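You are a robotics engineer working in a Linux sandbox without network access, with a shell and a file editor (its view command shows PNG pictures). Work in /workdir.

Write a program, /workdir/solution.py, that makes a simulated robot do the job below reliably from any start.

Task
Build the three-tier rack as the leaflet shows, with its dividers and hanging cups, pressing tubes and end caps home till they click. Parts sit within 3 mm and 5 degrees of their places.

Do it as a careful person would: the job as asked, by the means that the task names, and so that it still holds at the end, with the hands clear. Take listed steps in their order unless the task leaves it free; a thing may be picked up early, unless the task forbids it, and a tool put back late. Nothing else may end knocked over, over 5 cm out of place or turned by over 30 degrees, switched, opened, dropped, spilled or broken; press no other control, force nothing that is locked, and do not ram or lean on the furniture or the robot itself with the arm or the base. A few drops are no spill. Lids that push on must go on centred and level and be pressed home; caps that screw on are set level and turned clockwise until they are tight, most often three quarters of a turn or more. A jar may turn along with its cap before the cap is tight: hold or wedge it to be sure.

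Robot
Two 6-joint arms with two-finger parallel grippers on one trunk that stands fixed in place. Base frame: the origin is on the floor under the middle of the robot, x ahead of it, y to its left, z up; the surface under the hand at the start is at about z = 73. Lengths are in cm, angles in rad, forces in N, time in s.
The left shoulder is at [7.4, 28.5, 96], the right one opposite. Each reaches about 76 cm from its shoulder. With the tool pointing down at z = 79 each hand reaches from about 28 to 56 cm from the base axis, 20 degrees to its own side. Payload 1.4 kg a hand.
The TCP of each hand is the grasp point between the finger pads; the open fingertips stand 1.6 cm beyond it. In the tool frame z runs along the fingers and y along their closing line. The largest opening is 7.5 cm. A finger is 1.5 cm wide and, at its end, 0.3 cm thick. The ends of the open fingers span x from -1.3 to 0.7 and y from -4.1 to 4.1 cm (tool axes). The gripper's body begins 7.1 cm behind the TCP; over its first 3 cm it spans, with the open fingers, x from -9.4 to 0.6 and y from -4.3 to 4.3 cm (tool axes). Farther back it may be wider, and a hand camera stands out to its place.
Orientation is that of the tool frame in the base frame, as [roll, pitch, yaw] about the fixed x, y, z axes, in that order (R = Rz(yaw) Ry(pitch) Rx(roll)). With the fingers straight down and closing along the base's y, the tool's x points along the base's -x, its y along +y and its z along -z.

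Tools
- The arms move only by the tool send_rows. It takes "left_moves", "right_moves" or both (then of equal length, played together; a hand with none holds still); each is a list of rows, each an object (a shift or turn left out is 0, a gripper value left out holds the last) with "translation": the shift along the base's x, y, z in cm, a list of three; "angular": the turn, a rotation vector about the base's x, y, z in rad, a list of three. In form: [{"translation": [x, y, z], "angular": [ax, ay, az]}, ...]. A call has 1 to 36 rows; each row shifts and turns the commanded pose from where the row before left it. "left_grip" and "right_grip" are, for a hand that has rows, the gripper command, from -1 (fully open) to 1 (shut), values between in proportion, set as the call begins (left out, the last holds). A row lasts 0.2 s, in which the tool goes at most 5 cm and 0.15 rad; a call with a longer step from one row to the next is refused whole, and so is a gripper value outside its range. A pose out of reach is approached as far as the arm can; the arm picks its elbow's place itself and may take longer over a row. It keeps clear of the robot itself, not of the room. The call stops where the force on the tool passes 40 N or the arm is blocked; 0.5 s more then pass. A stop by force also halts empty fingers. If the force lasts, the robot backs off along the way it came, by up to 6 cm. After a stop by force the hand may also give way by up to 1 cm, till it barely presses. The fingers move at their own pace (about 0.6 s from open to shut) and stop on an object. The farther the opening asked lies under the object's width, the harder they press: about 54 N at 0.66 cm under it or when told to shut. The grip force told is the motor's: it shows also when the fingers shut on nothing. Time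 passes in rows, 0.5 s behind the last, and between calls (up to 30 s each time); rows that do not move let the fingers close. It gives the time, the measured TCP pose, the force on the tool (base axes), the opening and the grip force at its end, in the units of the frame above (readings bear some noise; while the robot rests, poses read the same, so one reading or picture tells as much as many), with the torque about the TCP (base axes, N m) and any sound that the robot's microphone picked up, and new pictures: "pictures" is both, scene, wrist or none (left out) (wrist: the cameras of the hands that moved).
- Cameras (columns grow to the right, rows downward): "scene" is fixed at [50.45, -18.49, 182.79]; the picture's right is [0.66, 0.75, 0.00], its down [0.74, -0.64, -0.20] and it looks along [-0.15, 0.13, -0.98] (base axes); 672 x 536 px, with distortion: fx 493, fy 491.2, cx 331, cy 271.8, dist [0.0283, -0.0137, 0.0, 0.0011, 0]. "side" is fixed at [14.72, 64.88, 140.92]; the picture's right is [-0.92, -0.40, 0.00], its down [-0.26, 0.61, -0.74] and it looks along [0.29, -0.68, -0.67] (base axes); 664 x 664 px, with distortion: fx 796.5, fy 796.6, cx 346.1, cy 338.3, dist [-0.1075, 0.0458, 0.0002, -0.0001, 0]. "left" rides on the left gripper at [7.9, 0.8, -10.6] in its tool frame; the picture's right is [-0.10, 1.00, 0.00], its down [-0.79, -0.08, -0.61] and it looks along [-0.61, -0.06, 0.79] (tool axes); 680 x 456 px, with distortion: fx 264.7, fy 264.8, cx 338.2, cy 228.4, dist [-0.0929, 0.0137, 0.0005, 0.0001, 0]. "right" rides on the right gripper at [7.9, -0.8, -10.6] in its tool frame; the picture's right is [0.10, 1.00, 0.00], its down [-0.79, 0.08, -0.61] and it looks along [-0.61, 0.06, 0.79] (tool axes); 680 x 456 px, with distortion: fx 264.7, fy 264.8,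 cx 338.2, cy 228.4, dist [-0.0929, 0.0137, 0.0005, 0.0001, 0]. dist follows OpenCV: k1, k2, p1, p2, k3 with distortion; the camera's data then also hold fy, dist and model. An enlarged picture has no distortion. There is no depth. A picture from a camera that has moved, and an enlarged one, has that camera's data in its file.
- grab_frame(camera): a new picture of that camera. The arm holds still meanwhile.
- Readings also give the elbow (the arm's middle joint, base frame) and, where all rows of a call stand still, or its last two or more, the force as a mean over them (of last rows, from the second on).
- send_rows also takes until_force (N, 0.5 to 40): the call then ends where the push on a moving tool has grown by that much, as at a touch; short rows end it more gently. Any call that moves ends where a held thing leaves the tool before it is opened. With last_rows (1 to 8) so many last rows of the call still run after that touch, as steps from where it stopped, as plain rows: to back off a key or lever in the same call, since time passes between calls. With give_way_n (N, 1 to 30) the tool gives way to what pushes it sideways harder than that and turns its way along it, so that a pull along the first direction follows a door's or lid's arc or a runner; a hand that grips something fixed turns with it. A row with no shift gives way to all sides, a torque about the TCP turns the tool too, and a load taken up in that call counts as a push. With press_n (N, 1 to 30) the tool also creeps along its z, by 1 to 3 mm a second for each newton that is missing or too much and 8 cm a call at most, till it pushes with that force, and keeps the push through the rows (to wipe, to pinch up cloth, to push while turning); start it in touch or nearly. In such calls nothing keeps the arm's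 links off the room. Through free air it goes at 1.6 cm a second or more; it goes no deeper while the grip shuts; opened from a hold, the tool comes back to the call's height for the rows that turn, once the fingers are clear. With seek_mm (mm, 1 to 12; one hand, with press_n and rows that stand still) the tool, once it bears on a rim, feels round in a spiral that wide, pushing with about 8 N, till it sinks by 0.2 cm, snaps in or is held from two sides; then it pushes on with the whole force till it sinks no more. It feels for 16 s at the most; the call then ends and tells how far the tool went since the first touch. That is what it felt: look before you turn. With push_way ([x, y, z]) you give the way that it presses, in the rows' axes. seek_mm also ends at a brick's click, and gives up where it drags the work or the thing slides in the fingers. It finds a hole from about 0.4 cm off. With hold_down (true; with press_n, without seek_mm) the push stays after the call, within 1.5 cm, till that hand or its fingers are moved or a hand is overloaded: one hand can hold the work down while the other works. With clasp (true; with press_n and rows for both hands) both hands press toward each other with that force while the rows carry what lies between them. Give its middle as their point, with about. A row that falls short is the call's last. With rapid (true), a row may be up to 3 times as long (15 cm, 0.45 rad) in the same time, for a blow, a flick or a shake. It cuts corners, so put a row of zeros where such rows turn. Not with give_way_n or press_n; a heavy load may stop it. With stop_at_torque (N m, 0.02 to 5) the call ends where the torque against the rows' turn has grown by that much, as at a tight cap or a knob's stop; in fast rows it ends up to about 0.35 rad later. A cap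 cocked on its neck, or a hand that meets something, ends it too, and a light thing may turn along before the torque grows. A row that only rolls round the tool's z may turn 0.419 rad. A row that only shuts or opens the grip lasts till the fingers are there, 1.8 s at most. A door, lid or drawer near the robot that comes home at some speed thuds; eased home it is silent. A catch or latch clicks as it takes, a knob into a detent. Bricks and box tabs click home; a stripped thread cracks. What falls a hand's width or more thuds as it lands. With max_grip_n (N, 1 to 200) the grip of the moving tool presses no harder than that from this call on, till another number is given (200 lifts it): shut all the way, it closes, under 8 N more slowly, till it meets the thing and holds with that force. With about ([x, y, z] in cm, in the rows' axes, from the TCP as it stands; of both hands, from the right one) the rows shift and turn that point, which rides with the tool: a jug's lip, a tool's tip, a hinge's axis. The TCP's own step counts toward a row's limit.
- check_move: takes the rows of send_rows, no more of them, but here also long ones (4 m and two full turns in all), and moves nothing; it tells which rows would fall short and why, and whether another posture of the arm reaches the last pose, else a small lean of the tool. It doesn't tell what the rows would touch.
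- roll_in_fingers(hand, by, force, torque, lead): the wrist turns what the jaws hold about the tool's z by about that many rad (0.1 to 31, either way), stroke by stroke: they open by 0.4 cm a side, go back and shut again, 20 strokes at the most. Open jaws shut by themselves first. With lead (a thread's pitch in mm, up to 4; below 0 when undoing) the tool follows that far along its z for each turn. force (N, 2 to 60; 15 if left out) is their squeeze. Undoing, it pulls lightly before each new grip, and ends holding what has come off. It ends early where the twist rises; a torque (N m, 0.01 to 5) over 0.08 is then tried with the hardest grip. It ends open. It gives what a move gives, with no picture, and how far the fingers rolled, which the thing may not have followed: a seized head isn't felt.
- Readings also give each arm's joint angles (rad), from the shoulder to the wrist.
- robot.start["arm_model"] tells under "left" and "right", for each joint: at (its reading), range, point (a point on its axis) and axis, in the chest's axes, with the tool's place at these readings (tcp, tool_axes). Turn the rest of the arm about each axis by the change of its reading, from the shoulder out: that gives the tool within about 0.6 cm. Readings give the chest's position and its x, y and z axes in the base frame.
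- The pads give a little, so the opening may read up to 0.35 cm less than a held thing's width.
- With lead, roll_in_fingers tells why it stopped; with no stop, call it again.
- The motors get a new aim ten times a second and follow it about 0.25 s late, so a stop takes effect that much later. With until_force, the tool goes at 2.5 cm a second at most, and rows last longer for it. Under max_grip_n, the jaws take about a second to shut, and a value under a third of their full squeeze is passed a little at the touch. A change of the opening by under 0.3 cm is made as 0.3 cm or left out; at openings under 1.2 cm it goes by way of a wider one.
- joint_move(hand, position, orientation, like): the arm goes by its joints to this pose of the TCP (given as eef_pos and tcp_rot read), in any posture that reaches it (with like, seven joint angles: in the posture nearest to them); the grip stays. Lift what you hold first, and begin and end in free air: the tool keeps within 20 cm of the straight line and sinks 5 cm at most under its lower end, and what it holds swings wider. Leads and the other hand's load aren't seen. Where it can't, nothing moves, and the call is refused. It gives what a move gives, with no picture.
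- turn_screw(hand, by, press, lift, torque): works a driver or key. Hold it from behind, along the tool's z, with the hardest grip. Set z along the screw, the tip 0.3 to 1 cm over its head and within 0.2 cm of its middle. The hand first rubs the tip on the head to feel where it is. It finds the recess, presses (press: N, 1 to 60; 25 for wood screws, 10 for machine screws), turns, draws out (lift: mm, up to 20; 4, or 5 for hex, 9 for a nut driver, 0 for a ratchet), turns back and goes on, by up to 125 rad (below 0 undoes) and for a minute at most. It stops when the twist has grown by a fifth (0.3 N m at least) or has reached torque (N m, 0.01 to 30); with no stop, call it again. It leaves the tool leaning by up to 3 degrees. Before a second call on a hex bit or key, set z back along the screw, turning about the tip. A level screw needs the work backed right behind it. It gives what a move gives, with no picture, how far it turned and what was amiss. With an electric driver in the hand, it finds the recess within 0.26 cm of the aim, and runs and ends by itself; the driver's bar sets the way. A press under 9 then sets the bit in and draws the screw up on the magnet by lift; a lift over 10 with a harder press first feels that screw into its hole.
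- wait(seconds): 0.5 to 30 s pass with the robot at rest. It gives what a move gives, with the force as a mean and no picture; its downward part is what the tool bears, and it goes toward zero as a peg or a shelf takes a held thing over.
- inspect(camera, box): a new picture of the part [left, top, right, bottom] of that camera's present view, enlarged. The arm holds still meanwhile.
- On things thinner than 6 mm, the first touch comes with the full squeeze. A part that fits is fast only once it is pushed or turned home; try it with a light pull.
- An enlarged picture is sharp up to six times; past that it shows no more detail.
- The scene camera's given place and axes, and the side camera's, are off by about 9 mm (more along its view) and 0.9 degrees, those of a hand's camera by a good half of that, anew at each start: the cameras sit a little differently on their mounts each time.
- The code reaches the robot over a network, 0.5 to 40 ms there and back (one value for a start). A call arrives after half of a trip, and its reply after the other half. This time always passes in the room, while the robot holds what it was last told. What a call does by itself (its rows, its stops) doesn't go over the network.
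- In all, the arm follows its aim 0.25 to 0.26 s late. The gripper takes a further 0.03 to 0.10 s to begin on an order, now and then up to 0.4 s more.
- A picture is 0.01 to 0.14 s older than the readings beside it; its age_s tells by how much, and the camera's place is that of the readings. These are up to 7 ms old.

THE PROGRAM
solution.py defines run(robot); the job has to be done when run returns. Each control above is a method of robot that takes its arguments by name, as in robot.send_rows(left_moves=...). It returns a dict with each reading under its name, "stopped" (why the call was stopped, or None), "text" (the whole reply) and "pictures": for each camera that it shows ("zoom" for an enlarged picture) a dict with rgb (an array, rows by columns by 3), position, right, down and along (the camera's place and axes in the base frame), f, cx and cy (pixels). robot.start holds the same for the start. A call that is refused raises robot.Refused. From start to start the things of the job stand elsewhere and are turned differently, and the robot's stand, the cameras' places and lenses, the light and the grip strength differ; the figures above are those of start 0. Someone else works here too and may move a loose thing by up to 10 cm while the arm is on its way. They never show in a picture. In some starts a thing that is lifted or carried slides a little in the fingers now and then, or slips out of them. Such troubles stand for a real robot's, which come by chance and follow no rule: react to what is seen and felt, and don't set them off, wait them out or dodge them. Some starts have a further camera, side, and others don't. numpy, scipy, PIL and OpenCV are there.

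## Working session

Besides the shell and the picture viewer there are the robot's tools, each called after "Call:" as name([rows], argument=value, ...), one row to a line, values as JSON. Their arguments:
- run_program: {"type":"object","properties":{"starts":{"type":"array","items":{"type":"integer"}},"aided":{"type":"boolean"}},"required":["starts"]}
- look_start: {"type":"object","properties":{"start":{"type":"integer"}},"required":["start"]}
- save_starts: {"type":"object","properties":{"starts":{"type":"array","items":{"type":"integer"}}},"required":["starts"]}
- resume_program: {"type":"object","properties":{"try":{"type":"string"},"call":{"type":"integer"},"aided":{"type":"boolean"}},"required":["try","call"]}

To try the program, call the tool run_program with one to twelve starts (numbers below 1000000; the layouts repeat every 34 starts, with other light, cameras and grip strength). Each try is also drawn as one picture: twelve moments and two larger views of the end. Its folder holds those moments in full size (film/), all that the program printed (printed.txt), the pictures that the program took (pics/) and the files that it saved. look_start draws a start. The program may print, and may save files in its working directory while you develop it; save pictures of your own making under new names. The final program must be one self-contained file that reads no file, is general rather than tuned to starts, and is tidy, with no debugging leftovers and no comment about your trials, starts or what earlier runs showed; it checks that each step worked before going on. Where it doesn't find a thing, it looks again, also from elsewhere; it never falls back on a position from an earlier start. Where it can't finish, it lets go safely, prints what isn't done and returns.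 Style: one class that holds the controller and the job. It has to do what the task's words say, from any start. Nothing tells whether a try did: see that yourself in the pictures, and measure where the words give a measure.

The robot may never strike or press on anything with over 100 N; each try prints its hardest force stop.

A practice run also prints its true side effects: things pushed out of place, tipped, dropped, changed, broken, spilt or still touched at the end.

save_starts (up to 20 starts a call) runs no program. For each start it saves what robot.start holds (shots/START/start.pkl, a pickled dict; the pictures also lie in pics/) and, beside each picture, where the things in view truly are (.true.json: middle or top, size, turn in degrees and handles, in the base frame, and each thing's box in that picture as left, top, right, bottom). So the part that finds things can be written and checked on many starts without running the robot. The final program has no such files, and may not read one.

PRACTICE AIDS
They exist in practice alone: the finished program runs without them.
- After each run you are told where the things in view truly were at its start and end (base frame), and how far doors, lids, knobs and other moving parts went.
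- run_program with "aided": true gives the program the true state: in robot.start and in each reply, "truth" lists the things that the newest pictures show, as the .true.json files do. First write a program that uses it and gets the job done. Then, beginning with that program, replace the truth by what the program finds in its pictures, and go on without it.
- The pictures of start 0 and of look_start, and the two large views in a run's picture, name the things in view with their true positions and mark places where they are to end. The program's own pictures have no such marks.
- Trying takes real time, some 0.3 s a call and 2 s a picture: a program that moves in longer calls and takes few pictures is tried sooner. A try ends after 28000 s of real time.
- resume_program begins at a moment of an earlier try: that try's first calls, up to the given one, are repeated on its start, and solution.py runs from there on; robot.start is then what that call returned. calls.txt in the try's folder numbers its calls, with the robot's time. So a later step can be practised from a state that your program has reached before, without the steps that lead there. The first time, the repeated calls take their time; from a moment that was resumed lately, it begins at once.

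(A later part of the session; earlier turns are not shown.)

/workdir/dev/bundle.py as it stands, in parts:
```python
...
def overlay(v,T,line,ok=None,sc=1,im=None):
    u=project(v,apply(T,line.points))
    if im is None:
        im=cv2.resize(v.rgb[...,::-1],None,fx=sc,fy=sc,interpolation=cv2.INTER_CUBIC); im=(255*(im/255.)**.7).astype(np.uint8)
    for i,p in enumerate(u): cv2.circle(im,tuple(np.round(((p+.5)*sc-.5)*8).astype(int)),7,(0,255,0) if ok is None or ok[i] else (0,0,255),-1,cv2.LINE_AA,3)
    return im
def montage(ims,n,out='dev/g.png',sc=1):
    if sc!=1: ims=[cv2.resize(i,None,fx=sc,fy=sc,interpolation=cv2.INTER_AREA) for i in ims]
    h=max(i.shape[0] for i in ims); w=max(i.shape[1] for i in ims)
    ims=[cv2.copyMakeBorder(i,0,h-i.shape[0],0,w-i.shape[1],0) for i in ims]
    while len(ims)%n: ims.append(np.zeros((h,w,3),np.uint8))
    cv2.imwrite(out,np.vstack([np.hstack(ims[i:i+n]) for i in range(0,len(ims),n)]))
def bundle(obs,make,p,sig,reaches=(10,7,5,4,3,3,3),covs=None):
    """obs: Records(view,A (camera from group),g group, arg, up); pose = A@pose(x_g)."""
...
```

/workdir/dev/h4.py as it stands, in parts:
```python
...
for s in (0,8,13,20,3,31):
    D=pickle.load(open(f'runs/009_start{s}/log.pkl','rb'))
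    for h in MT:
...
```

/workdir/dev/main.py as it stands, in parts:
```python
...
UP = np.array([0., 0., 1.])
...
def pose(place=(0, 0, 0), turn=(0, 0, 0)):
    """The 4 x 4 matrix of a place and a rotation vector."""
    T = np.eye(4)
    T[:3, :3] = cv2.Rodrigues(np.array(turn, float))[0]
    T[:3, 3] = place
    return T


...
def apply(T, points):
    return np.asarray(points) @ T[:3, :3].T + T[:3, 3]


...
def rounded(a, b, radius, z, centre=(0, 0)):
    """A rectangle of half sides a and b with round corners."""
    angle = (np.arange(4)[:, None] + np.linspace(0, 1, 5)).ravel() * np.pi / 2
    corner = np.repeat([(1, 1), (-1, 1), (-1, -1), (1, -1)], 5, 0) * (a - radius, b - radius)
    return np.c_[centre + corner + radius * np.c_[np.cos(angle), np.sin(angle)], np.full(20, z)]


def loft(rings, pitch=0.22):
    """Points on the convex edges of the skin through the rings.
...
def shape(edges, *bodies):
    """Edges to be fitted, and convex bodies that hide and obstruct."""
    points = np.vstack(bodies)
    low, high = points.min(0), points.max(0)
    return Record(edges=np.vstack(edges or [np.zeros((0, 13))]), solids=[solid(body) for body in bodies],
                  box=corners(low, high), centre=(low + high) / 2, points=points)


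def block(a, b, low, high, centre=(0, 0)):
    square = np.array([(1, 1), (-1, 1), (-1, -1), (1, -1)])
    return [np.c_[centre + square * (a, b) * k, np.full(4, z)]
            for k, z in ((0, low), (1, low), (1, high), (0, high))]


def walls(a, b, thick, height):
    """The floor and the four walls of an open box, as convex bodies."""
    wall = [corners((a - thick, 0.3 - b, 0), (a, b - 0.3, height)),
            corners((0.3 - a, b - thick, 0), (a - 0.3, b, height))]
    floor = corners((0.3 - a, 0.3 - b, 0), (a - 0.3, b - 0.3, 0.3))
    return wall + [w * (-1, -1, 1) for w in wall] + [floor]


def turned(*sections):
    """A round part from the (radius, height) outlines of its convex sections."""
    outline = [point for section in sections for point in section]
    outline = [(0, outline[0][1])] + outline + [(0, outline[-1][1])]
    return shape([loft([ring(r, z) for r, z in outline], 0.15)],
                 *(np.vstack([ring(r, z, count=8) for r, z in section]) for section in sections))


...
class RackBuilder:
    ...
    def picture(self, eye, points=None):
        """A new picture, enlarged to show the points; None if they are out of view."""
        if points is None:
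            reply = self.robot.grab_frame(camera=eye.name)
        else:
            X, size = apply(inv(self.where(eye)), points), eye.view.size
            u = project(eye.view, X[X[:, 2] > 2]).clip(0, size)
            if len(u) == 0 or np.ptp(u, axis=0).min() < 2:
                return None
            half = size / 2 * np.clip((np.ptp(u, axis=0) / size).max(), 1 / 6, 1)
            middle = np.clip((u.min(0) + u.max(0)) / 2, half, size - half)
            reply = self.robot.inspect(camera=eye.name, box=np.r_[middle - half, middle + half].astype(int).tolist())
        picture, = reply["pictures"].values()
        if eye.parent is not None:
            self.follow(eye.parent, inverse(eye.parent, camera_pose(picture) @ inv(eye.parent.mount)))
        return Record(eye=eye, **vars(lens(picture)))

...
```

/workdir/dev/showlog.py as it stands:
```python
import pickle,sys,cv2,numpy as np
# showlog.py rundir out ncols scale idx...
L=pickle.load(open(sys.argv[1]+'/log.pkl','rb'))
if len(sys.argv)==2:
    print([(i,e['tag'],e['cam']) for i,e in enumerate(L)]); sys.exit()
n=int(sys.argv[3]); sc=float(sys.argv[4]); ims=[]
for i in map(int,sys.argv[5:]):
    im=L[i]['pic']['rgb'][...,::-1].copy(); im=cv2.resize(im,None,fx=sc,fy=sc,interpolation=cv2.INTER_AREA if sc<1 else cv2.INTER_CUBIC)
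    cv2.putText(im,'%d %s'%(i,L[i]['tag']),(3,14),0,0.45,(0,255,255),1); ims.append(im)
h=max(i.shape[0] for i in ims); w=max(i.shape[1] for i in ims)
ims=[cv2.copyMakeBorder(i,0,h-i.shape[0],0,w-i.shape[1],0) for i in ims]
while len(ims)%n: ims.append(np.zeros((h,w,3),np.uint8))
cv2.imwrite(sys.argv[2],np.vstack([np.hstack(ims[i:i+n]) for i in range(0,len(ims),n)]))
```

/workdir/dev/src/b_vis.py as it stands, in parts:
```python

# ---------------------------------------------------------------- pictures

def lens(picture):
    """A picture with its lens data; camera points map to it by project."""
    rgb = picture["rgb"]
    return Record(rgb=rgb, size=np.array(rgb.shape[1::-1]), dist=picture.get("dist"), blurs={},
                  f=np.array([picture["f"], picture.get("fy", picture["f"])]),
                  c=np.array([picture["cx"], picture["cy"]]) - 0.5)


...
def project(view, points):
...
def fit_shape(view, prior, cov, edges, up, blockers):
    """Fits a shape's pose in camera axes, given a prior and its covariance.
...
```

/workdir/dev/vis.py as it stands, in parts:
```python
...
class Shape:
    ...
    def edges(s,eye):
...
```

View /workdir/start0/pics/000_scene.png

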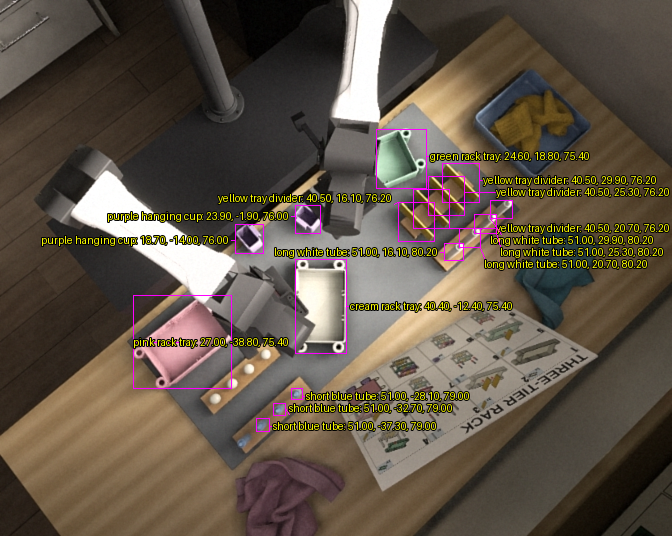

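View /workdir/start0/pics/000_side.png

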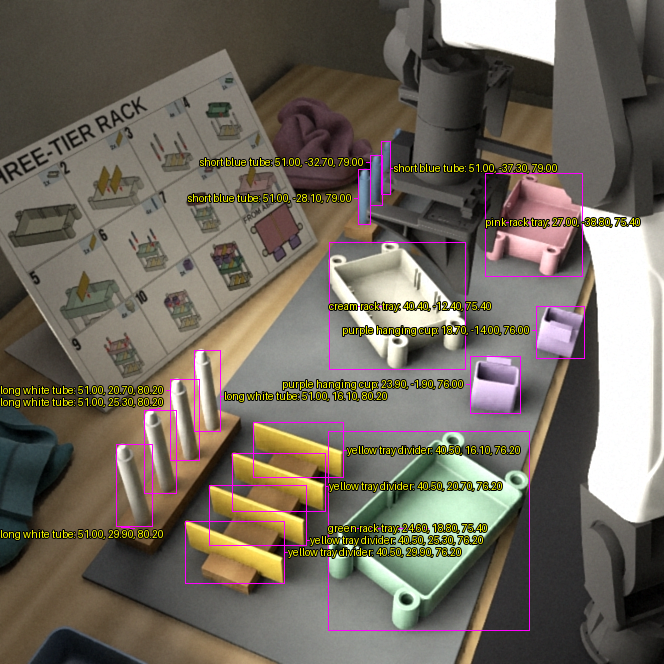

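```bash
cd /workdir; cat > dev/sl.py <<'E'
import pickle,sys,cv2,numpy as np
# sl.py rundir [ncols scale idx...]
D=pickle.load(open(sys.argv[1]+'/log.pkl','rb')); L=D['log']
if len(sys.argv)==2:
    print(' '.join('%d:%s'%(i,e['tag']) for i,e in enumerate(L) if e['name'] in('inspect','grab_frame') and not e['tag'].startswith(('cal','full','finger')))); sys.exit()
n=int(sys.argv[2]); sc=float(sys.argv[3]); ims=[]
for i in map(int,sys.argv[4:]):
    p,=L[i]['r']['pictures'].values(); im=p['rgb'][...,::-1].copy(); im=(255*(im/255.)**.75).astype(np.uint8); im=cv2.resize(im,None,fx=sc,fy=sc,interpolation=cv2.INTER_AREA if sc<1 else cv2.INTER_CUBIC)
    cv2.putText(im,'%d %s'%(i,L[i]['tag']),(3,14),0,0.45,(0,255,255),1); ims.append(im)
h=max(i.shape[0] for i in ims); w=max(i.shape[1] for i in ims)
ims=[cv2.copyMakeBorder(i,0,h-i.shape[0],0,w-i.shape[1],0) for i in ims]
while len(ims)%n: ims.append(np.zeros((h,w,3),np.uint8))
cv2.imwrite('dev/g.png',np.vstack([np.hstack(ims[i:i+n]) for i in range(0,len(ims),n)]))
E
for s in 8 0 20; do python dev/sl.py runs/009_start$s; echo; done
```

```text
4:scene 5:scene 6:scene 7:scene 31:ribs cream rack tray 35:ribs green rack tray 46:ribs cream rack tray 50:ribs green rack tray 67:cup 71:cup 75:cup 79:cup 83:white 84:whitez 88:white 89:whitez 93:divs 94:divsz 99:divs 100:divsz 104:divs 105:divsz 131:ribs cream rack tray 136:ribs pink rack tray 147:ribs cream rack tray 151:ribs pink rack tray 168:cup 172:cup 176:cup 181:cup 185:blue 186:bluez 190:blue 191:bluez 195:caps 196:capsz 197:capsz 198:capsz 203:caps 204:capsz 205:capsz 206:capsz 210:caps 211:capsz 212:capsz 213:capsz

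4:scene 5:scene 6:scene 7:scene 32:ribs cream rack tray 36:ribs green rack tray 47:ribs cream rack tray 51:ribs green rack tray 68:cup 72:cup 76:white 77:whitez 81:white 82:whitez 86:divs 87:divsz 91:divs 92:divsz 96:divs 97:divsz 122:ribs cream rack tray 126:ribs pink rack tray 137:ribs cream rack tray 141:ribs pink rack tray 161:cup 165:cup 169:cup 174:cup 179:blue 180:bluez 184:blue 185:bluez 189:caps 190:capsz 191:capsz 192:capsz 196:caps 197:capsz 198:capsz 199:capsz 203:caps 204:capsz 205:capsz 206:capsz

4:scene 5:scene 6:scene 7:scene 31:ribs cream rack tray 35:ribs green rack tray 46:ribs cream rack tray 50:ribs green rack tray 67:cup 71:cup 76:cup 80:cup 84:white 85:whitez 89:white 90:whitez 94:divs 95:divsz 99:divs 100:divsz 105:divs 106:divsz 131:ribs cream rack tray 135:ribs pink rack tray 146:ribs cream rack tray 150:ribs pink rack tray 168:cup 172:cup 176:cup 180:cup 185:blue 186:bluez 190:blue 191:bluez 195:caps 196:capsz 197:capsz 198:capsz 202:caps 203:capsz 204:capsz 205:capsz 209:caps 210:capsz 211:capsz 212:capsz
```

```bash
cd /workdir; python dev/sl.py runs/009_start8 4 0.55 67 71 75 79 168 172 176 181 83 84 89 186 93 94 100 105
```

```text
(no output)
```

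View /workdir/dev/g.png

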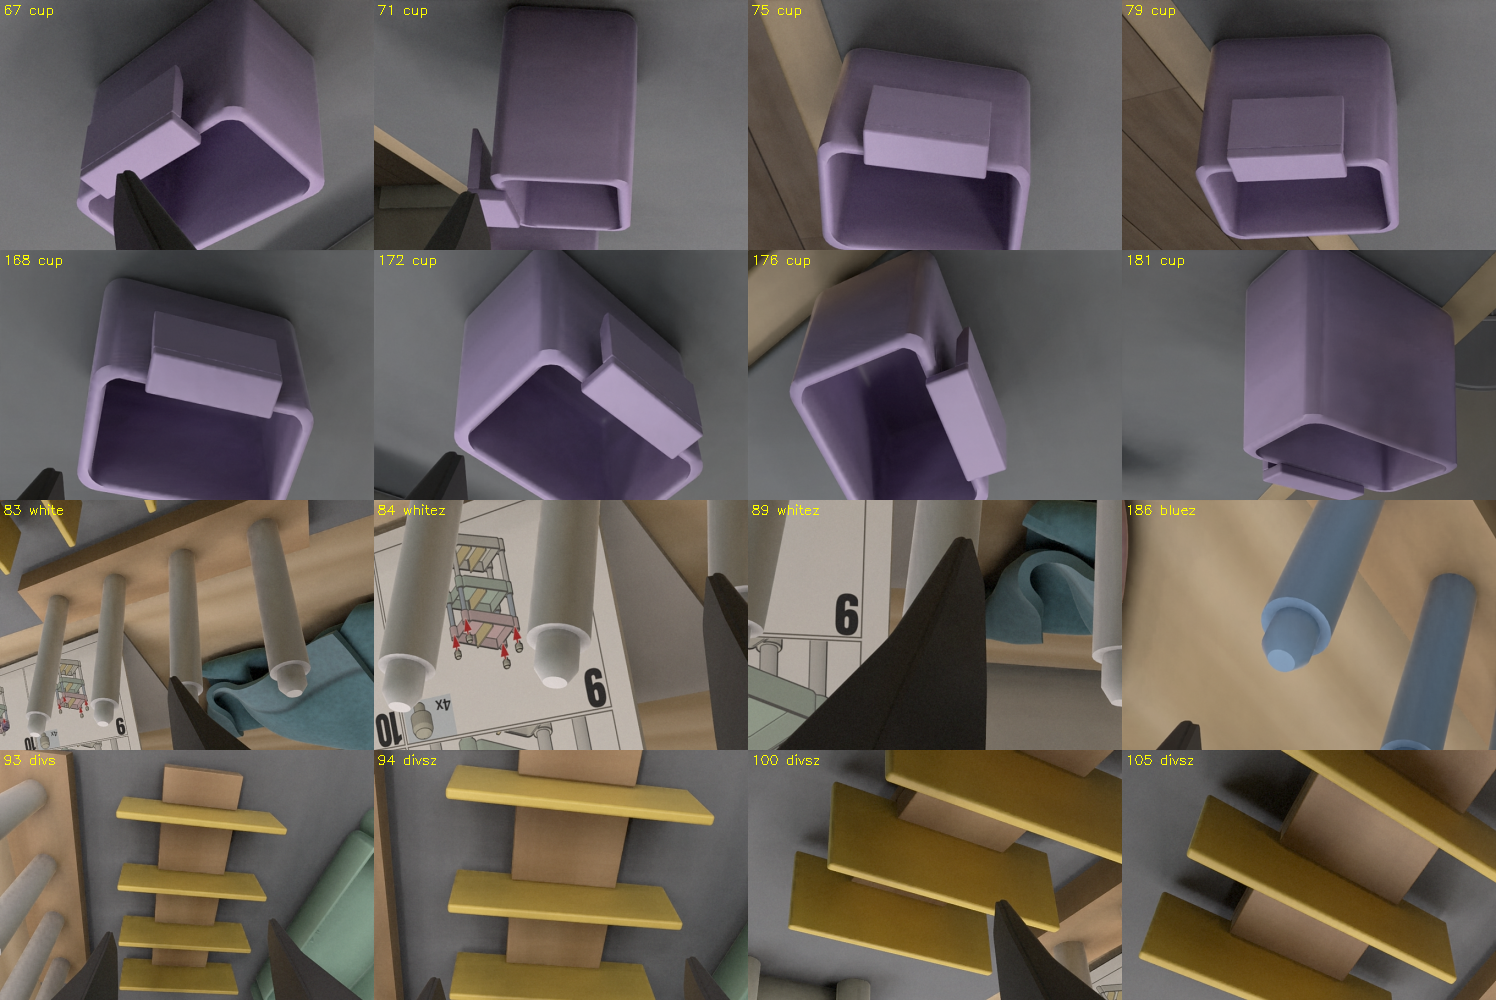

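```bash
cd /workdir; python dev/sl.py runs/009_start8 4 0.55 195 196 197 198 203 204 205 206 211 212 213 190 31 35 147 151
```

```text
(no output)
```

View /workdir/dev/g.png

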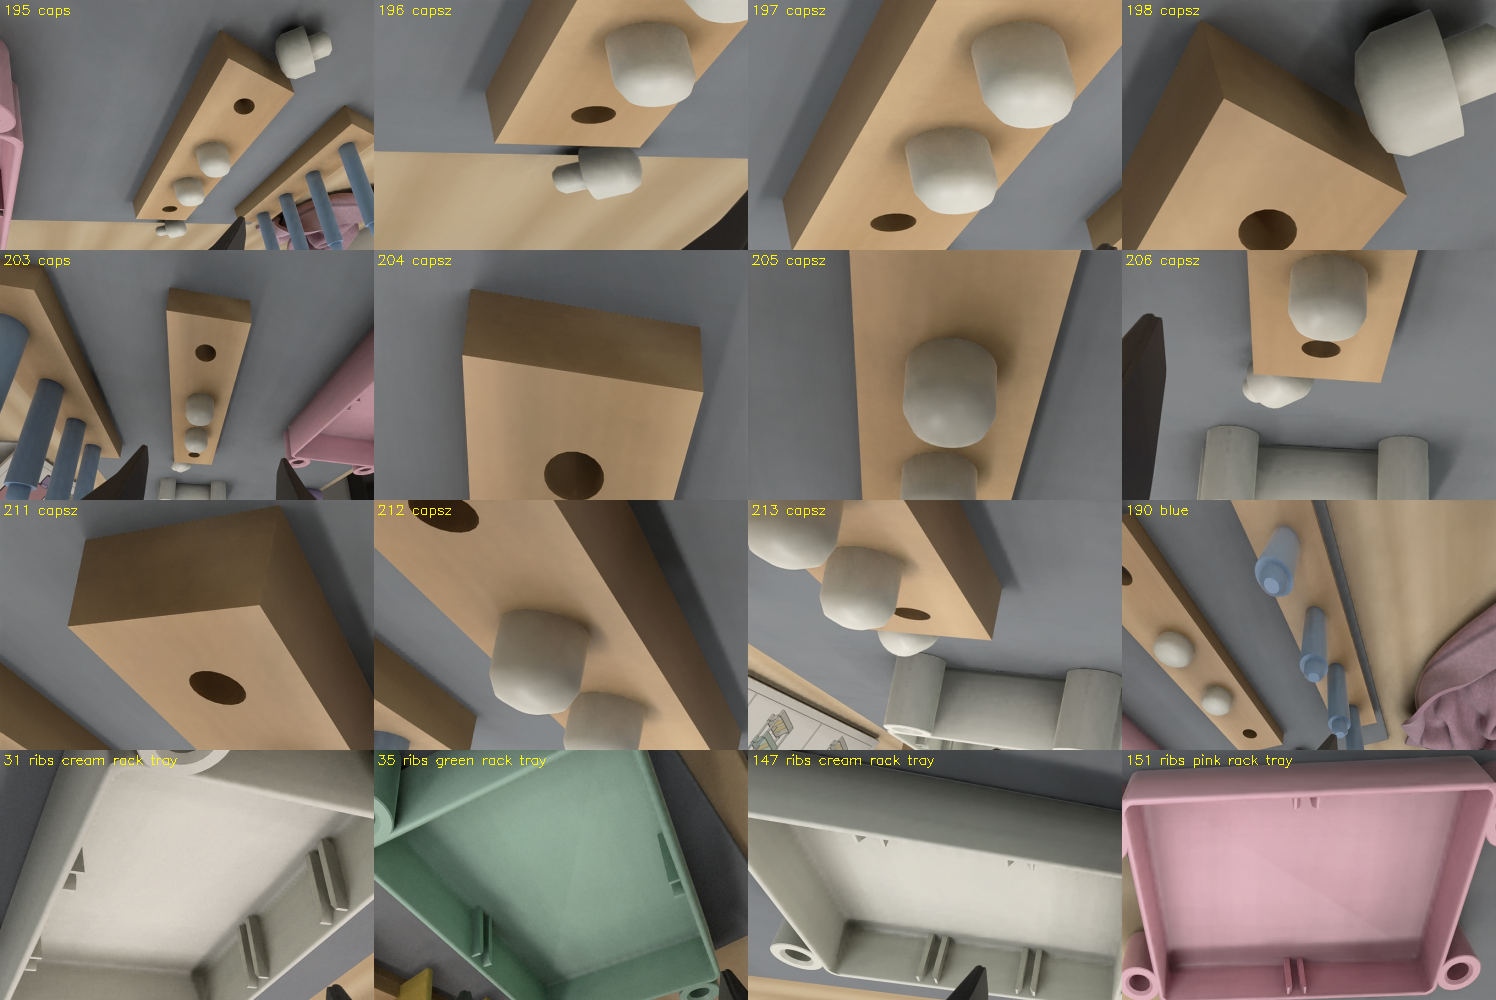

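```bash
cd /workdir; cat > dev/p1.py <<'E'
from bundle import *
import json
def cupmake(p,arg=None):
    a,b,thick,rim,top,ha,hy0,hy1,rt,lb,lt,rad,lc=p
    body=[rounded(a-1,b-1,rad,0),rounded(a,b,rad,0),rounded(a,b,rad,rim),rounded(a-thick,b-thick,rad-thick,rim),rounded(a-thick,b-thick,rad-thick,.3)]
    roof=block(ha,(hy1-hy0)/2,top-rt,top,(0,(hy0+hy1)/2))
    lip=block(ha,lt/2,lb+lc,top-rt,(0,hy1-lt/2))
    lip[1][:2,2]=lb; lip[0][:,2]=lb+lc/2
    e1=loft(roof,.1); e1=e1[(e1[:,2]>top-rt+.01)|(e1[:,1]<hy1-lt)]
    e2=loft(lip,.1); e2=e2[e2[:,2]<top-rt-.01]
    return shape([loft(body,.12),e1,e2],*walls(a,b,thick,rim),np.vstack(roof),np.vstack(lip))
p=[2.5,1.7,.25,4.5,4.9,1.5,1.45,2.4,.3,3.4,.2,.55,.2]
obs=[];covs=[];ims=[]
for s in (8,0,20,3,31):
    D=pickle.load(open(f'runs/009_start{s}/log.pkl','rb'))
    cups=[T for n,T in D['parts'] if 'cup' in n]
    for e in D['log']:
        if e['tag']=='cup' and e['name']=='inspect' and 'C' in e:
            pic,=e['r']['pictures'].values(); v=lens(pic); C=e['C']
            k=np.argmin([norm(project(v,apply(inv(C)@T,(0,0,2.4)))-v.size/2) for T in cups]); best=None
            for flip in (0,1):
                T=inv(C)@cups[k]@pose((0,.35,0))@pose(turn=flip*np.pi*UP)@pose((0,-.35,0)); sh=cupmake(p)
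                f=fit_shape(v,T,np.diag([.3,.3,.2,.01,.01,.04])**2,sh.edges,UP,lambda T:[(T,sh.solids)])
                if f and (best is None or f.quality>best.quality): best=f
            print(s,k,round(best.quality,2),end='; ')
            if best.quality>.35:
                obs.append(Record(view=v,A=best.T,g=len(obs),arg=None,up=UP)); covs.append(np.diag([.2,.2,.2,.03,.03,.03])**2)
p,x=bundle(obs,cupmake,p,[1e-3,.1,.05,.2,.2,.1,.2,.2,.1,.3,.1,.2,.2],covs=covs,reaches=(12,10,7,5,4,3,3))
montage([overlay(o.view,o.T,o.line,o.ok) for o in obs[:9]],3,sc=.7)
E
python dev/p1.py
```

```text
8 0 0.48; 8 0 0.52; 8 1 0.65; 8 1 0.65; 8 0 0.56; 8 0 0.54; 8 1 0.53; 8 1 0.61; 0 0 0.6; 0 0 0.51; 0 0 0.55; 0 0 0.53; 0 1 0.52; 0 1 0.51; 20 0 0.52; 20 0 0.53; 20 1 0.52; 20 1 0.54; 20 0 0.65; 20 0 0.5; 20 1 0.67; 20 1 0.65; 3 0 0.65; 3 0 0.51; 3 1 0.58; 3 1 0.76; 3 0 0.67; 3 0 0.56; 3 1 0.66; 3 1 0.61; 31 0 0.56; 31 0 0.56; 31 1 0.6; 31 1 0.45; 31 0 0.62; 31 0 0.46; 31 1 0.48; 31 1 0.51; q 0.6556543096918733 p [2.499 1.689 0.222 4.528 4.833 1.416 1.445 2.41  0.265 2.966 0.284 0.373 0.662] 
sd [0.001 0.001 0.001 0.003 0.003 0.001 0.001 0.001 0.001 0.008 0.001 0.002 0.018]
```

View /workdir/dev/g.png

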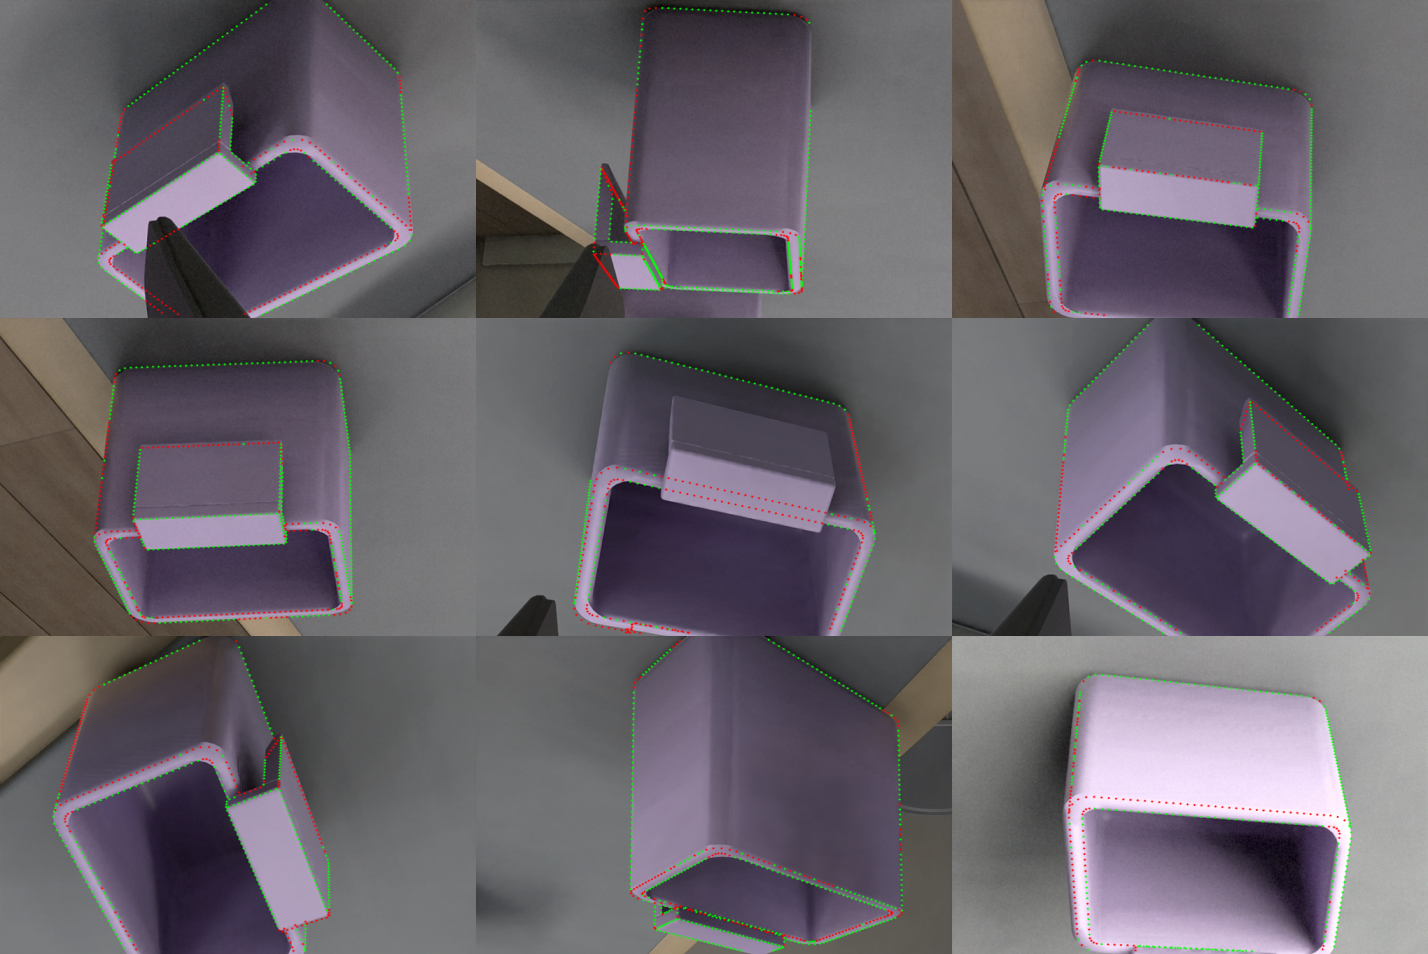

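```bash
cd /workdir; cat > dev/p2.py <<'E'
from bundle import *
def multi(sh,offs):
    E=[];B=[]
    for o in offs:
        e=sh.edges.copy(); e[:,:3]+=o; e[:,10:]+=o; E.append(e); B+=[s.points+o for s in sh.solids]
    return E,B
def make(p,arg):
    r,rs,ls,lt,rt,ha,hb,hh,zw,zb=p
    top=zw if arg=='white' else zb
    t=turned([(r,hh),(r,top-lt-ls)],[(rs,top-lt-ls),(rs,top-lt),(rt,top)])
    t.edges=t.edges[t.edges[:,2]>hh+.01]
    h=block(ha,hb,0,hh)
    E,B=multi(t,[(0,y,0) for y in (-6.9,-2.3,2.3,6.9)])
    return shape(E+[loft(h)],*B,np.vstack(h))
p=[.8,.55,.8,.5,.27,2,9.2,1.7,13,10.5]
obs=[];covs=[]
for s in (8,0,20,3,31):
    D=pickle.load(open(f'runs/009_start{s}/log.pkl','rb'))
    w=np.mean([T[:3,3] for n,T in D['parts'] if 'white' in n],0)
    for e in D['log']:
        if e['tag'] in('white','blue','whitez','bluez') and e['name']=='inspect' and 'C' in e:
            pic,=e['r']['pictures'].values(); v=lens(pic); C=e['C']; arg=e['tag'].rstrip('z')
            if e['tag']==arg:
                T=inv(C)@pose((w[0],w[1]-58*(arg=='blue'),73.6)); sh=make(p,arg)
                f=fit_shape(v,T,np.diag([.4,.4,.3,.01,.01,.01])**2,sh.edges,UP,lambda T:[(T,sh.solids)])
                print(s,arg,f and round(f.quality,2),end='; '); covs.append(np.diag([.2,.2,.2,.02,.02,.02])**2)
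            if f: obs.append(Record(view=v,A=f.T,g=len(covs)-1,arg=arg,up=UP))
p,x=bundle(obs,make,p,[.05,.1,.2,.2,.1,.3,.5,.3,.2,.2],covs=covs,reaches=(12,10,7,5,4,3,3))
montage([overlay(o.view,o.T,o.line,o.ok) for o in obs[:9]],3,sc=.7)
E
python dev/p2.py; python dev/showlog.py runs/006_start8 dev/g2.png 2 1 68 69
```

```text
8 white 0.73; 8 white 0.68; 8 blue 0.76; 8 blue 0.73; 0 white 0.69; 0 white 0.73; 0 blue 0.74; 0 blue 0.68; 20 white 0.61; 20 white 0.67; 20 blue 0.68; 20 blue 0.68; 3 white 0.66; 3 white 0.7; 3 blue 0.71; 3 blue 0.65; 31 white 0.68; 31 white 0.68; 31 blue 0.76; 31 blue 0.77; q 0.8529568785096362 p [ 0.798  0.55   0.804  0.398  0.301  2.203  9.209  1.799 13.016 10.506] 
sd [0.    0.001 0.003 0.003 0.001 0.001 0.002 0.002 0.004 0.004]
```

View /workdir/dev/g.png

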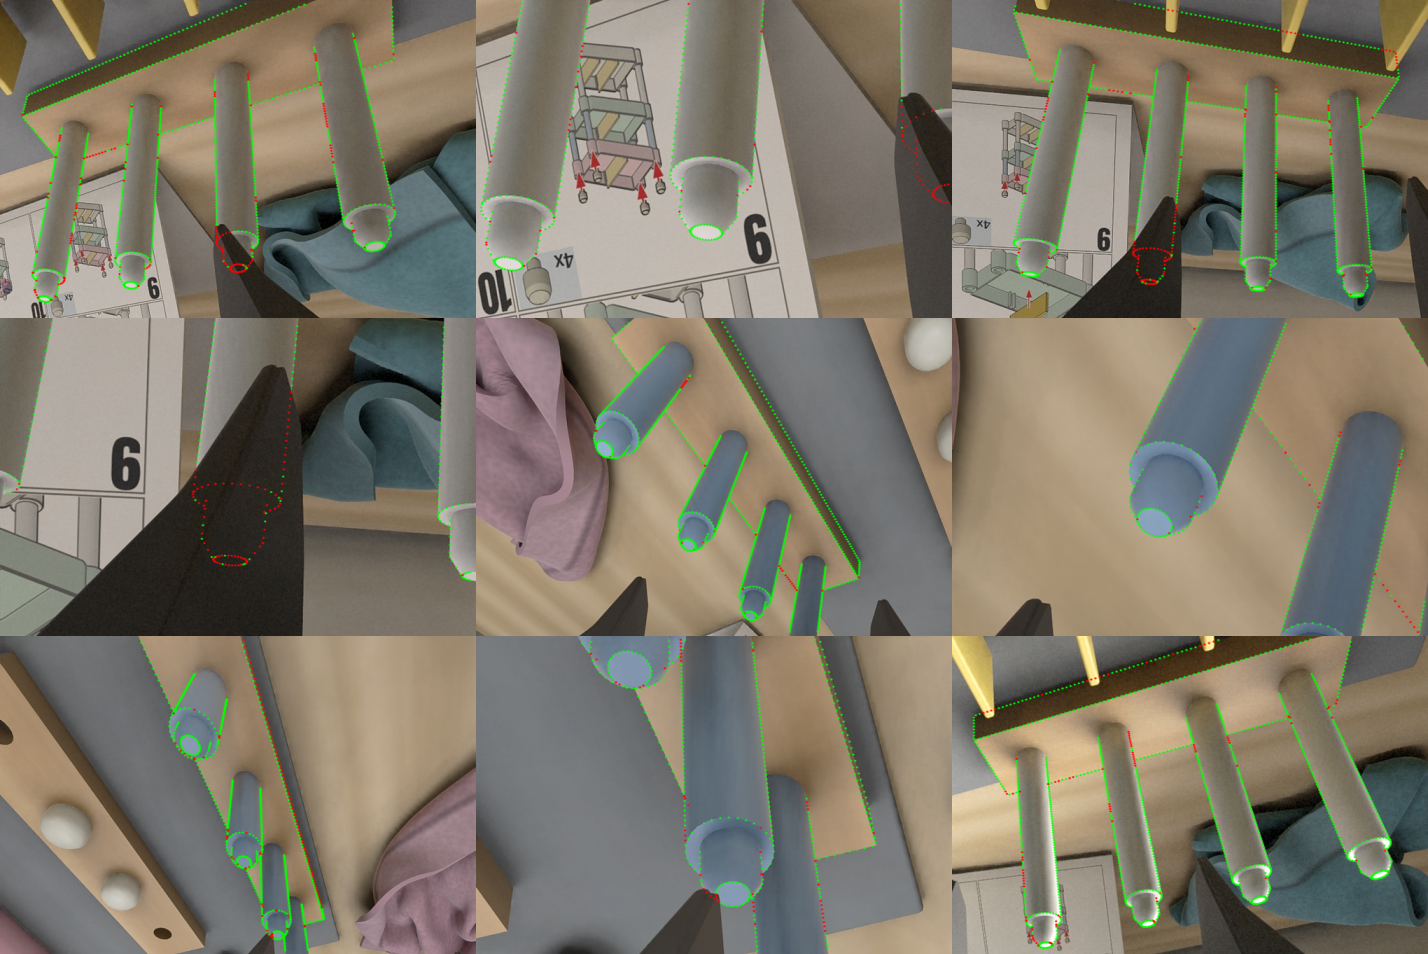

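View /workdir/dev/g2.png

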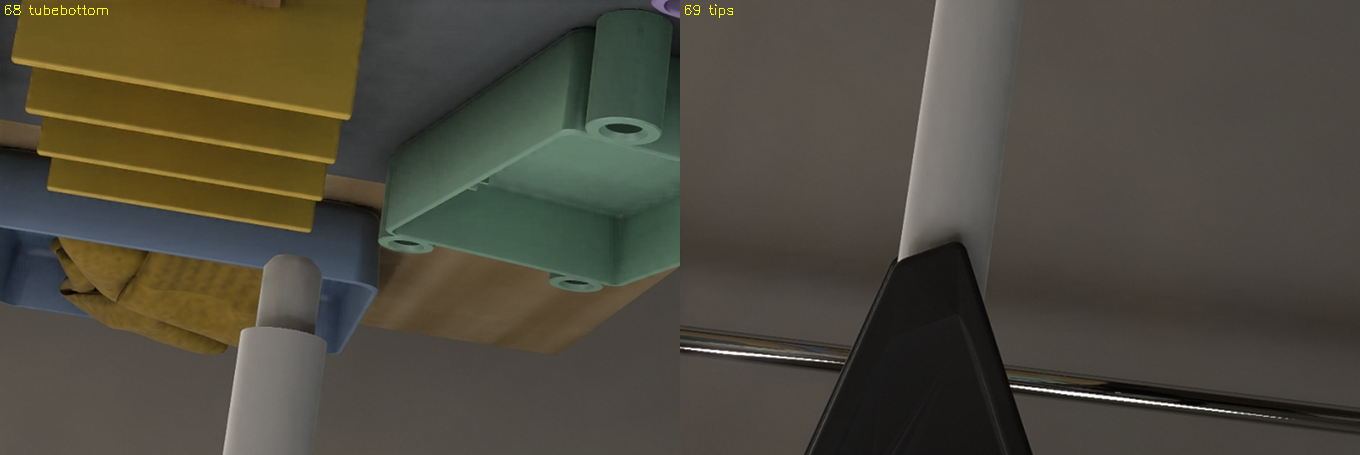

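```bash
cd /workdir; cat > dev/p3.py <<'E'
from bundle import *
def multi(sh,offs):
    E=[];B=[]
    for o in offs:
        e=sh.edges.copy(); e[:,:3]+=o; e[:,10:]+=o; E.append(e); B+=[s.points+o for s in sh.solids]
    return E,B
def make(p,arg):
    r,h1,r2,h2,r3,h3,ha,hb,hh,pitch,z0=p
    t=turned([(r,0),(r,h1),(r2,h2),(r3,h3)])
    h=block(ha,hb,0,hh)
    E,B=multi(t,[(0,y*pitch,z0) for y in arg])
    return shape(E+[loft(h)],*B,np.vstack(h))
p=[1.05,1.4,.85,1.8,.5,2.,2.2,10,1.8,5.2,1.8]
obs=[];covs=[]
for s in (8,0,20,3,31):
    D=pickle.load(open(f'runs/009_start{s}/log.pkl','rb'))
    w=np.mean([T[:3,3] for n,T in D['parts'] if 'white' in n],0)
    for e in D['log']:
        if e['tag'] in('caps','capsz') and e['name']=='inspect' and 'C' in e:
            pic,=e['r']['pictures'].values(); v=lens(pic); C=e['C']; arg=(-1.5,-.5,.5,1.5) if s==0 else (-.5,.5)
            if e['tag']=='caps':
                T=inv(C)@pose((w[0]-10.5,w[1]-58,73.6)); sh=make(p,arg)
                f=fit_shape(v,T,np.diag([.4,.4,.3,.01,.01,.01])**2,sh.edges,UP,lambda T:[(T,sh.solids)])
                print(s,f and round(f.quality,2),end='; '); covs.append(np.diag([.3,.3,.3,.02,.02,.02])**2)
            if f: obs.append(Record(view=v,A=f.T,g=len(covs)-1,arg=arg,up=UP))
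p,x=bundle([o for o in obs],make,p,[.1,.2,.2,.2,.2,.2,.3,1,.3,.3,.3],covs=covs,reaches=(30,25,20,15,12,10,7,5,4,3,3))
montage([overlay(o.view,o.T,o.line,o.ok) for o in obs[:3]+obs[12:18]],3,sc=.7)
E
python dev/p3.py
```

```text
8 0.68; 8 0.68; 8 0.62; 0 0.55; 0 0.38; 0 0.31; 20 0.48; 20 0.62; 20 0.62; 3 0.65; 3 0.72; 3 0.74; 31 0.62; 31 0.61; 31 0.66; q 0.84649329096919 p [1.075 1.24  0.857 1.651 0.411 1.843 2.25  9.41  1.836 4.706 1.836] 
sd [0.004 0.005 0.003 0.006 0.03  0.012 0.007 0.031 0.006 0.016 0.006]
```

View /workdir/dev/g.png

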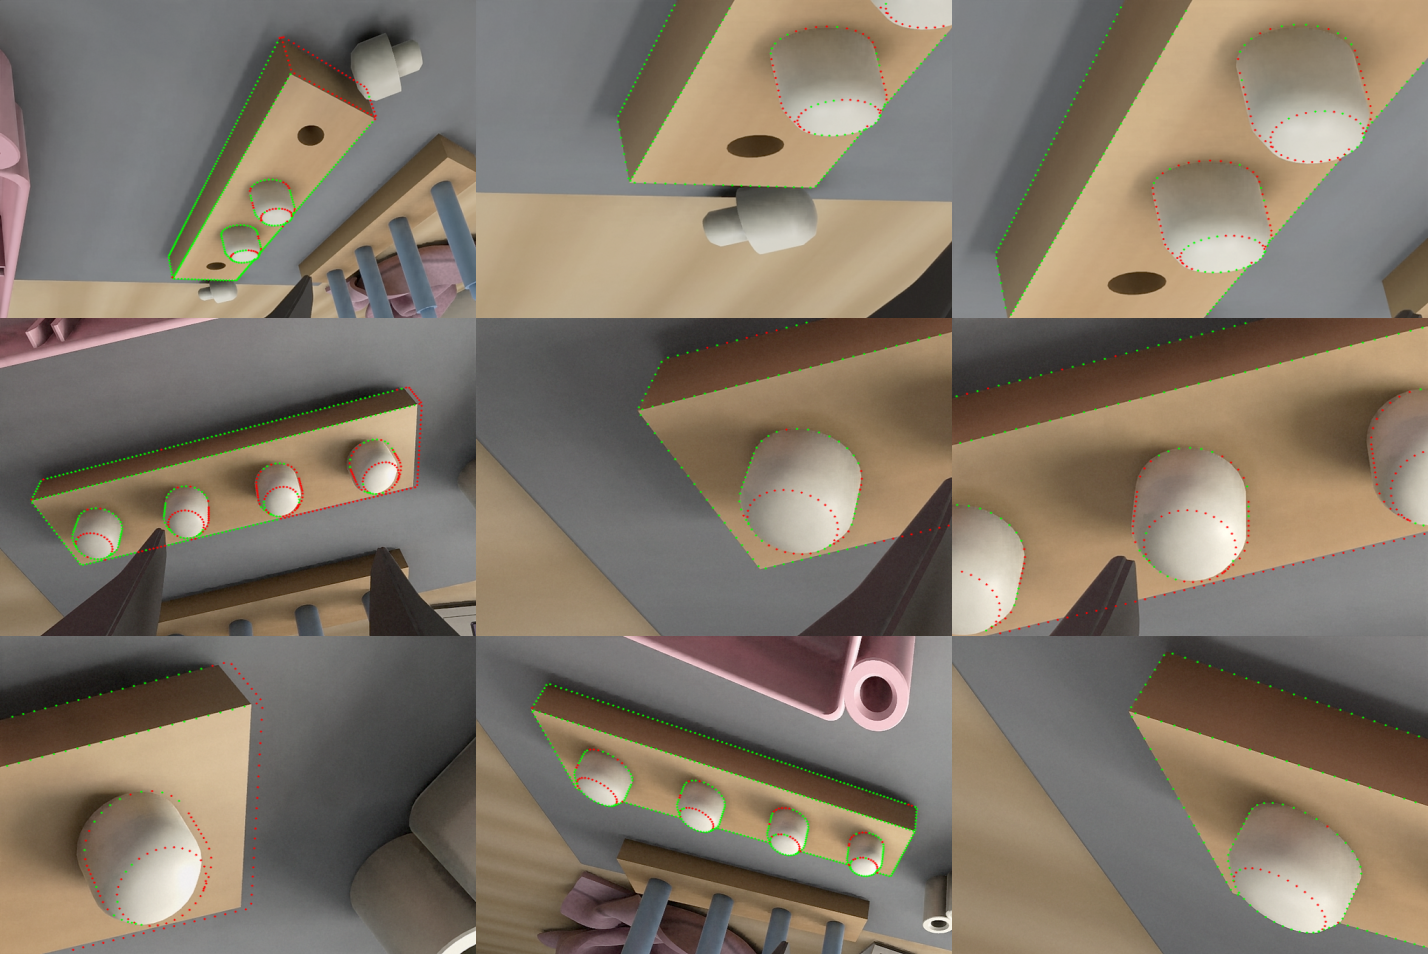

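```bash
cd /workdir; cat > dev/p4.py <<'E'
from bundle import *
def multi(sh,offs):
    E=[];B=[]
    for o in offs:
        e=sh.edges.copy(); e[:,:3]+=o; e[:,10:]+=o; E.append(e); B+=[s.points+o for s in sh.solids]
    return E,B
def make(p,arg):
    r,h1,r2,h2,r3,h3,ls,lc,rt=p
    t=turned([(rt,-ls),(.55,lc-ls),(.55,0)],[(r,0),(r,h1),(r2,h2),(r3,h3)])
    t.edges[abs(t.edges[:,2])>.01,9]=0
    if arg is None: return t
    h=block(2.2,9.2,0,1.8); t.edges=t.edges[t.edges[:,2]>-.01]
    E,B=multi(t,[(0,y*4.6,1.8) for y in arg])
    return shape(E+[loft(h)],*B,np.vstack(h))
p=[1.05,1.21,.84,1.62,.4,1.8,1.3,.25,.33]
obs=[];covs=[];ly=[]
for s in (8,0,20,3,31):
    D=pickle.load(open(f'runs/009_start{s}/log.pkl','rb'))
    w=np.mean([T[:3,3] for n,T in D['parts'] if 'white' in n],0)
    for e in D['log']:
        if e['tag'] in('caps','capsz') and e['name']=='inspect' and 'C' in e:
            pic,=e['r']['pictures'].values(); v=lens(pic); C=e['C']; arg=(-1.5,-.5,.5,1.5) if s==0 else (-.5,.5)
            if e['tag']=='caps':
                T=inv(C)@pose((w[0]-10.5,w[1]-58,73.6)); sh=make(p,arg)
                f=fit_shape(v,T,np.diag([.4,.4,.3,.01,.01,.01])**2,sh.edges,UP,lambda T:[(T,sh.solids)])
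                print(s,f and round(f.quality,2),end='; '); covs.append(np.diag([.3,.3,.3,.02,.02,.02])**2); g=len(covs)-1
            if f: obs.append(Record(view=v,A=f.T,g=g,arg=arg,up=UP))
            if f and e['tag']=='capsz' and s:
                c=make(p,None); res=[]
                for y in (-10.6,10.6):
                  for yaw in np.arange(12)*np.pi/6:
                    L=pose((0,y,1.05),yaw*UP)@pose(turn=(0,np.pi/2,0))@pose((0,0,-.6)); T=f.T@L
                    u=project(v,T[:3,3])
                    if (u<60).any() or (u>v.size-60).any(): continue
                    blk=[(f.T,sh.solids)]
                    h=fit_shape(v,T,np.diag([.05,.5,.7,.25,.05,.01])**2,c.edges,L[2,:3],lambda T:[(T,c.solids)]+blk)
                    if h: res.append((h.found.sum(),h.quality,h,L,blk))
                if res:
                    n,q,h,L,blk=max(res,key=lambda r:r[0]); M=inv(f.T)@h.T; print('ly',n,round(q,2),M[:3,3],M[:3,2])
                    if q>.5: covs.append(np.diag([.2,.2,.2,.1,.1,.01])**2); o=Record(view=v,A=h.T,g=len(covs)-1,arg=None,up=L[2,:3],block=blk); obs.append(o); ly.append(o)
p,x=bundle(obs,make,p,[.1,.2,.2,.2,.2,.2,.2,.1,.1],covs=covs,reaches=(12,10,7,5,4,3,3))
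montage([overlay(o.view,o.T,o.line,o.ok) for o in ly[:6]],3,sc=.7)
E
python dev/p4.py
cat > dev/p5.py <<'E'
from bundle import *
def make(p,arg):
    a,b,h,z0,ha,hb,hh=p
    E=[];B=[]
    for y in (-6.9,-2.3,2.3,6.9):
        r=block(b,a,z0,z0+h,(0,y)); E.append(loft(r)); B.append(np.vstack(r))
    r=block(ha,hb,0,hh); return shape(E+[loft(r)],*B,np.vstack(r))
p=[.2,5.15,4,.6,2.2,9.2,1.8]
obs=[];covs=[]
for s in (8,0,20,3,31):
    D=pickle.load(open(f'runs/009_start{s}/log.pkl','rb'))
    w=np.mean([T[:3,3] for n,T in D['parts'] if 'white' in n],0)
    for e in D['log']:
        if e['tag'] in('divs','divsz') and e['name']=='inspect' and 'C' in e:
            pic,=e['r']['pictures'].values(); v=lens(pic); C=e['C']
            if e['tag']=='divs':
                T=inv(C)@pose((w[0]-10.5,w[1],73.6)); sh=make(p,0)
                f=fit_shape(v,T,np.diag([.4,.4,.3,.01,.01,.01])**2,sh.edges,UP,lambda T:[(T,sh.solids)])
                print(s,f and round(f.quality,2),end='; '); covs.append(np.diag([.2,.2,.2,.02,.02,.02])**2)
            if f: obs.append(Record(view=v,A=f.T,g=len(covs)-1,arg=0,up=UP))
p,x=bundle(obs,make,p,[.05,.1,.2,.01,.5,.5,.5],covs=covs,reaches=(20,15,12,10,7,5,4,3,3))
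montage([overlay(o.view,o.T,o.line,o.ok) for o in obs[:6]],3,'dev/g2.png',sc=.7)
E
python dev/p5.py; python - <<'E'
import cv2,numpy as np
a=cv2.imread('/workdir/dev/g.png');b=cv2.imread('/workdir/dev/g2.png');cv2.imwrite('/workdir/dev/g.png',np.vstack([a,b]))
E
```

```text
8 0.95; ly 16 0.29 [ -0.524 -10.323   1.041] [0.993 0.114 0.036]
ly 68 0.93 [ 1.679 11.395  1.061] [-0.592 -0.806  0.002]
8 0.97; ly 6 0.12 [-0.847 -9.811  1.053] [ 0.856 -0.517 -0.002]
ly 39 0.81 [ 1.691 11.445  1.053] [-0.575 -0.818  0.015]
8 0.95; ly 7 0.16 [ 1.611 -8.967  1.068] [-0.776 -0.631 -0.002]
ly 25 0.78 [ 1.741 11.372  1.07 ] [-0.652 -0.757 -0.036]
0 0.95; 0 0.93; 0 0.95; 20 0.87; ly 15 0.42 [ 1.301 -7.559  1.04 ] [-0.019 -1.     0.004]
ly 19 0.54 [-1.132  8.809  1.018] [-0.672 -0.74  -0.028]
20 0.96; ly 7 0.19 [-0.336 -9.871  1.046] [-0.98  -0.197  0.004]
ly 15 0.54 [1.474 7.543 1.043] [ 0.017  1.    -0.019]
20 0.94; ly 21 0.72 [-1.25   8.765  1.021] [-0.323 -0.946  0.006]
3 0.96; ly 19 0.46 [ 1.757 -8.477  1.037] [-0.999 -0.033 -0.034]
ly 78 0.9 [ 0.718 10.511  1.055] [ 0.453  0.891 -0.003]
3 0.97; ly 19 0.38 [-1.693 -7.658  1.056] [ 0.009 -1.     0.005]
ly 48 0.94 [ 0.726 10.544  1.062] [0.454 0.891 0.002]
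3 0.99; ly 50 0.94 [ 0.728 10.529  1.061] [0.456 0.89  0.001]
31 0.92; ly 78 0.8 [  1.587 -11.405   1.068] [ 0.932  0.363 -0.006]
ly 18 0.42 [-1.207  8.797  1.037] [-0.576 -0.817 -0.017]
31 0.94; ly 51 0.7 [  1.58  -11.381   1.075] [ 0.932  0.363 -0.004]
ly 18 0.23 [-1.998  7.387  1.042] [ 0.33   0.944 -0.011]
31 0.93; ly 40 1.0 [  1.611 -11.419   1.055] [ 0.932  0.363 -0.005]
ly 22 0.61 [1.194 9.775 1.053] [-0.361  0.933  0.012]
q 0.928176872258161 p [1.052 1.2   0.852 1.601 0.403 1.801 1.197 0.201 0.4  ] 
sd [0.    0.003 0.002 0.002 0.012 0.005 0.01  0.011 0.013]
8 0.74; 8 0.64; 8 0.6; 0 0.49; 0 0.55; 0 0.72; 20 0.54; 20 0.64; 20 0.73; 3 0.69; 3 0.75; 3 0.6; 31 0.77; 31 0.65; 31 0.48; q 0.8305859959190791 p [0.173 5.111 3.91  0.636 2.484 9.185 1.576] 
sd [0.    0.001 0.002 0.003 0.001 0.002 0.002]
```

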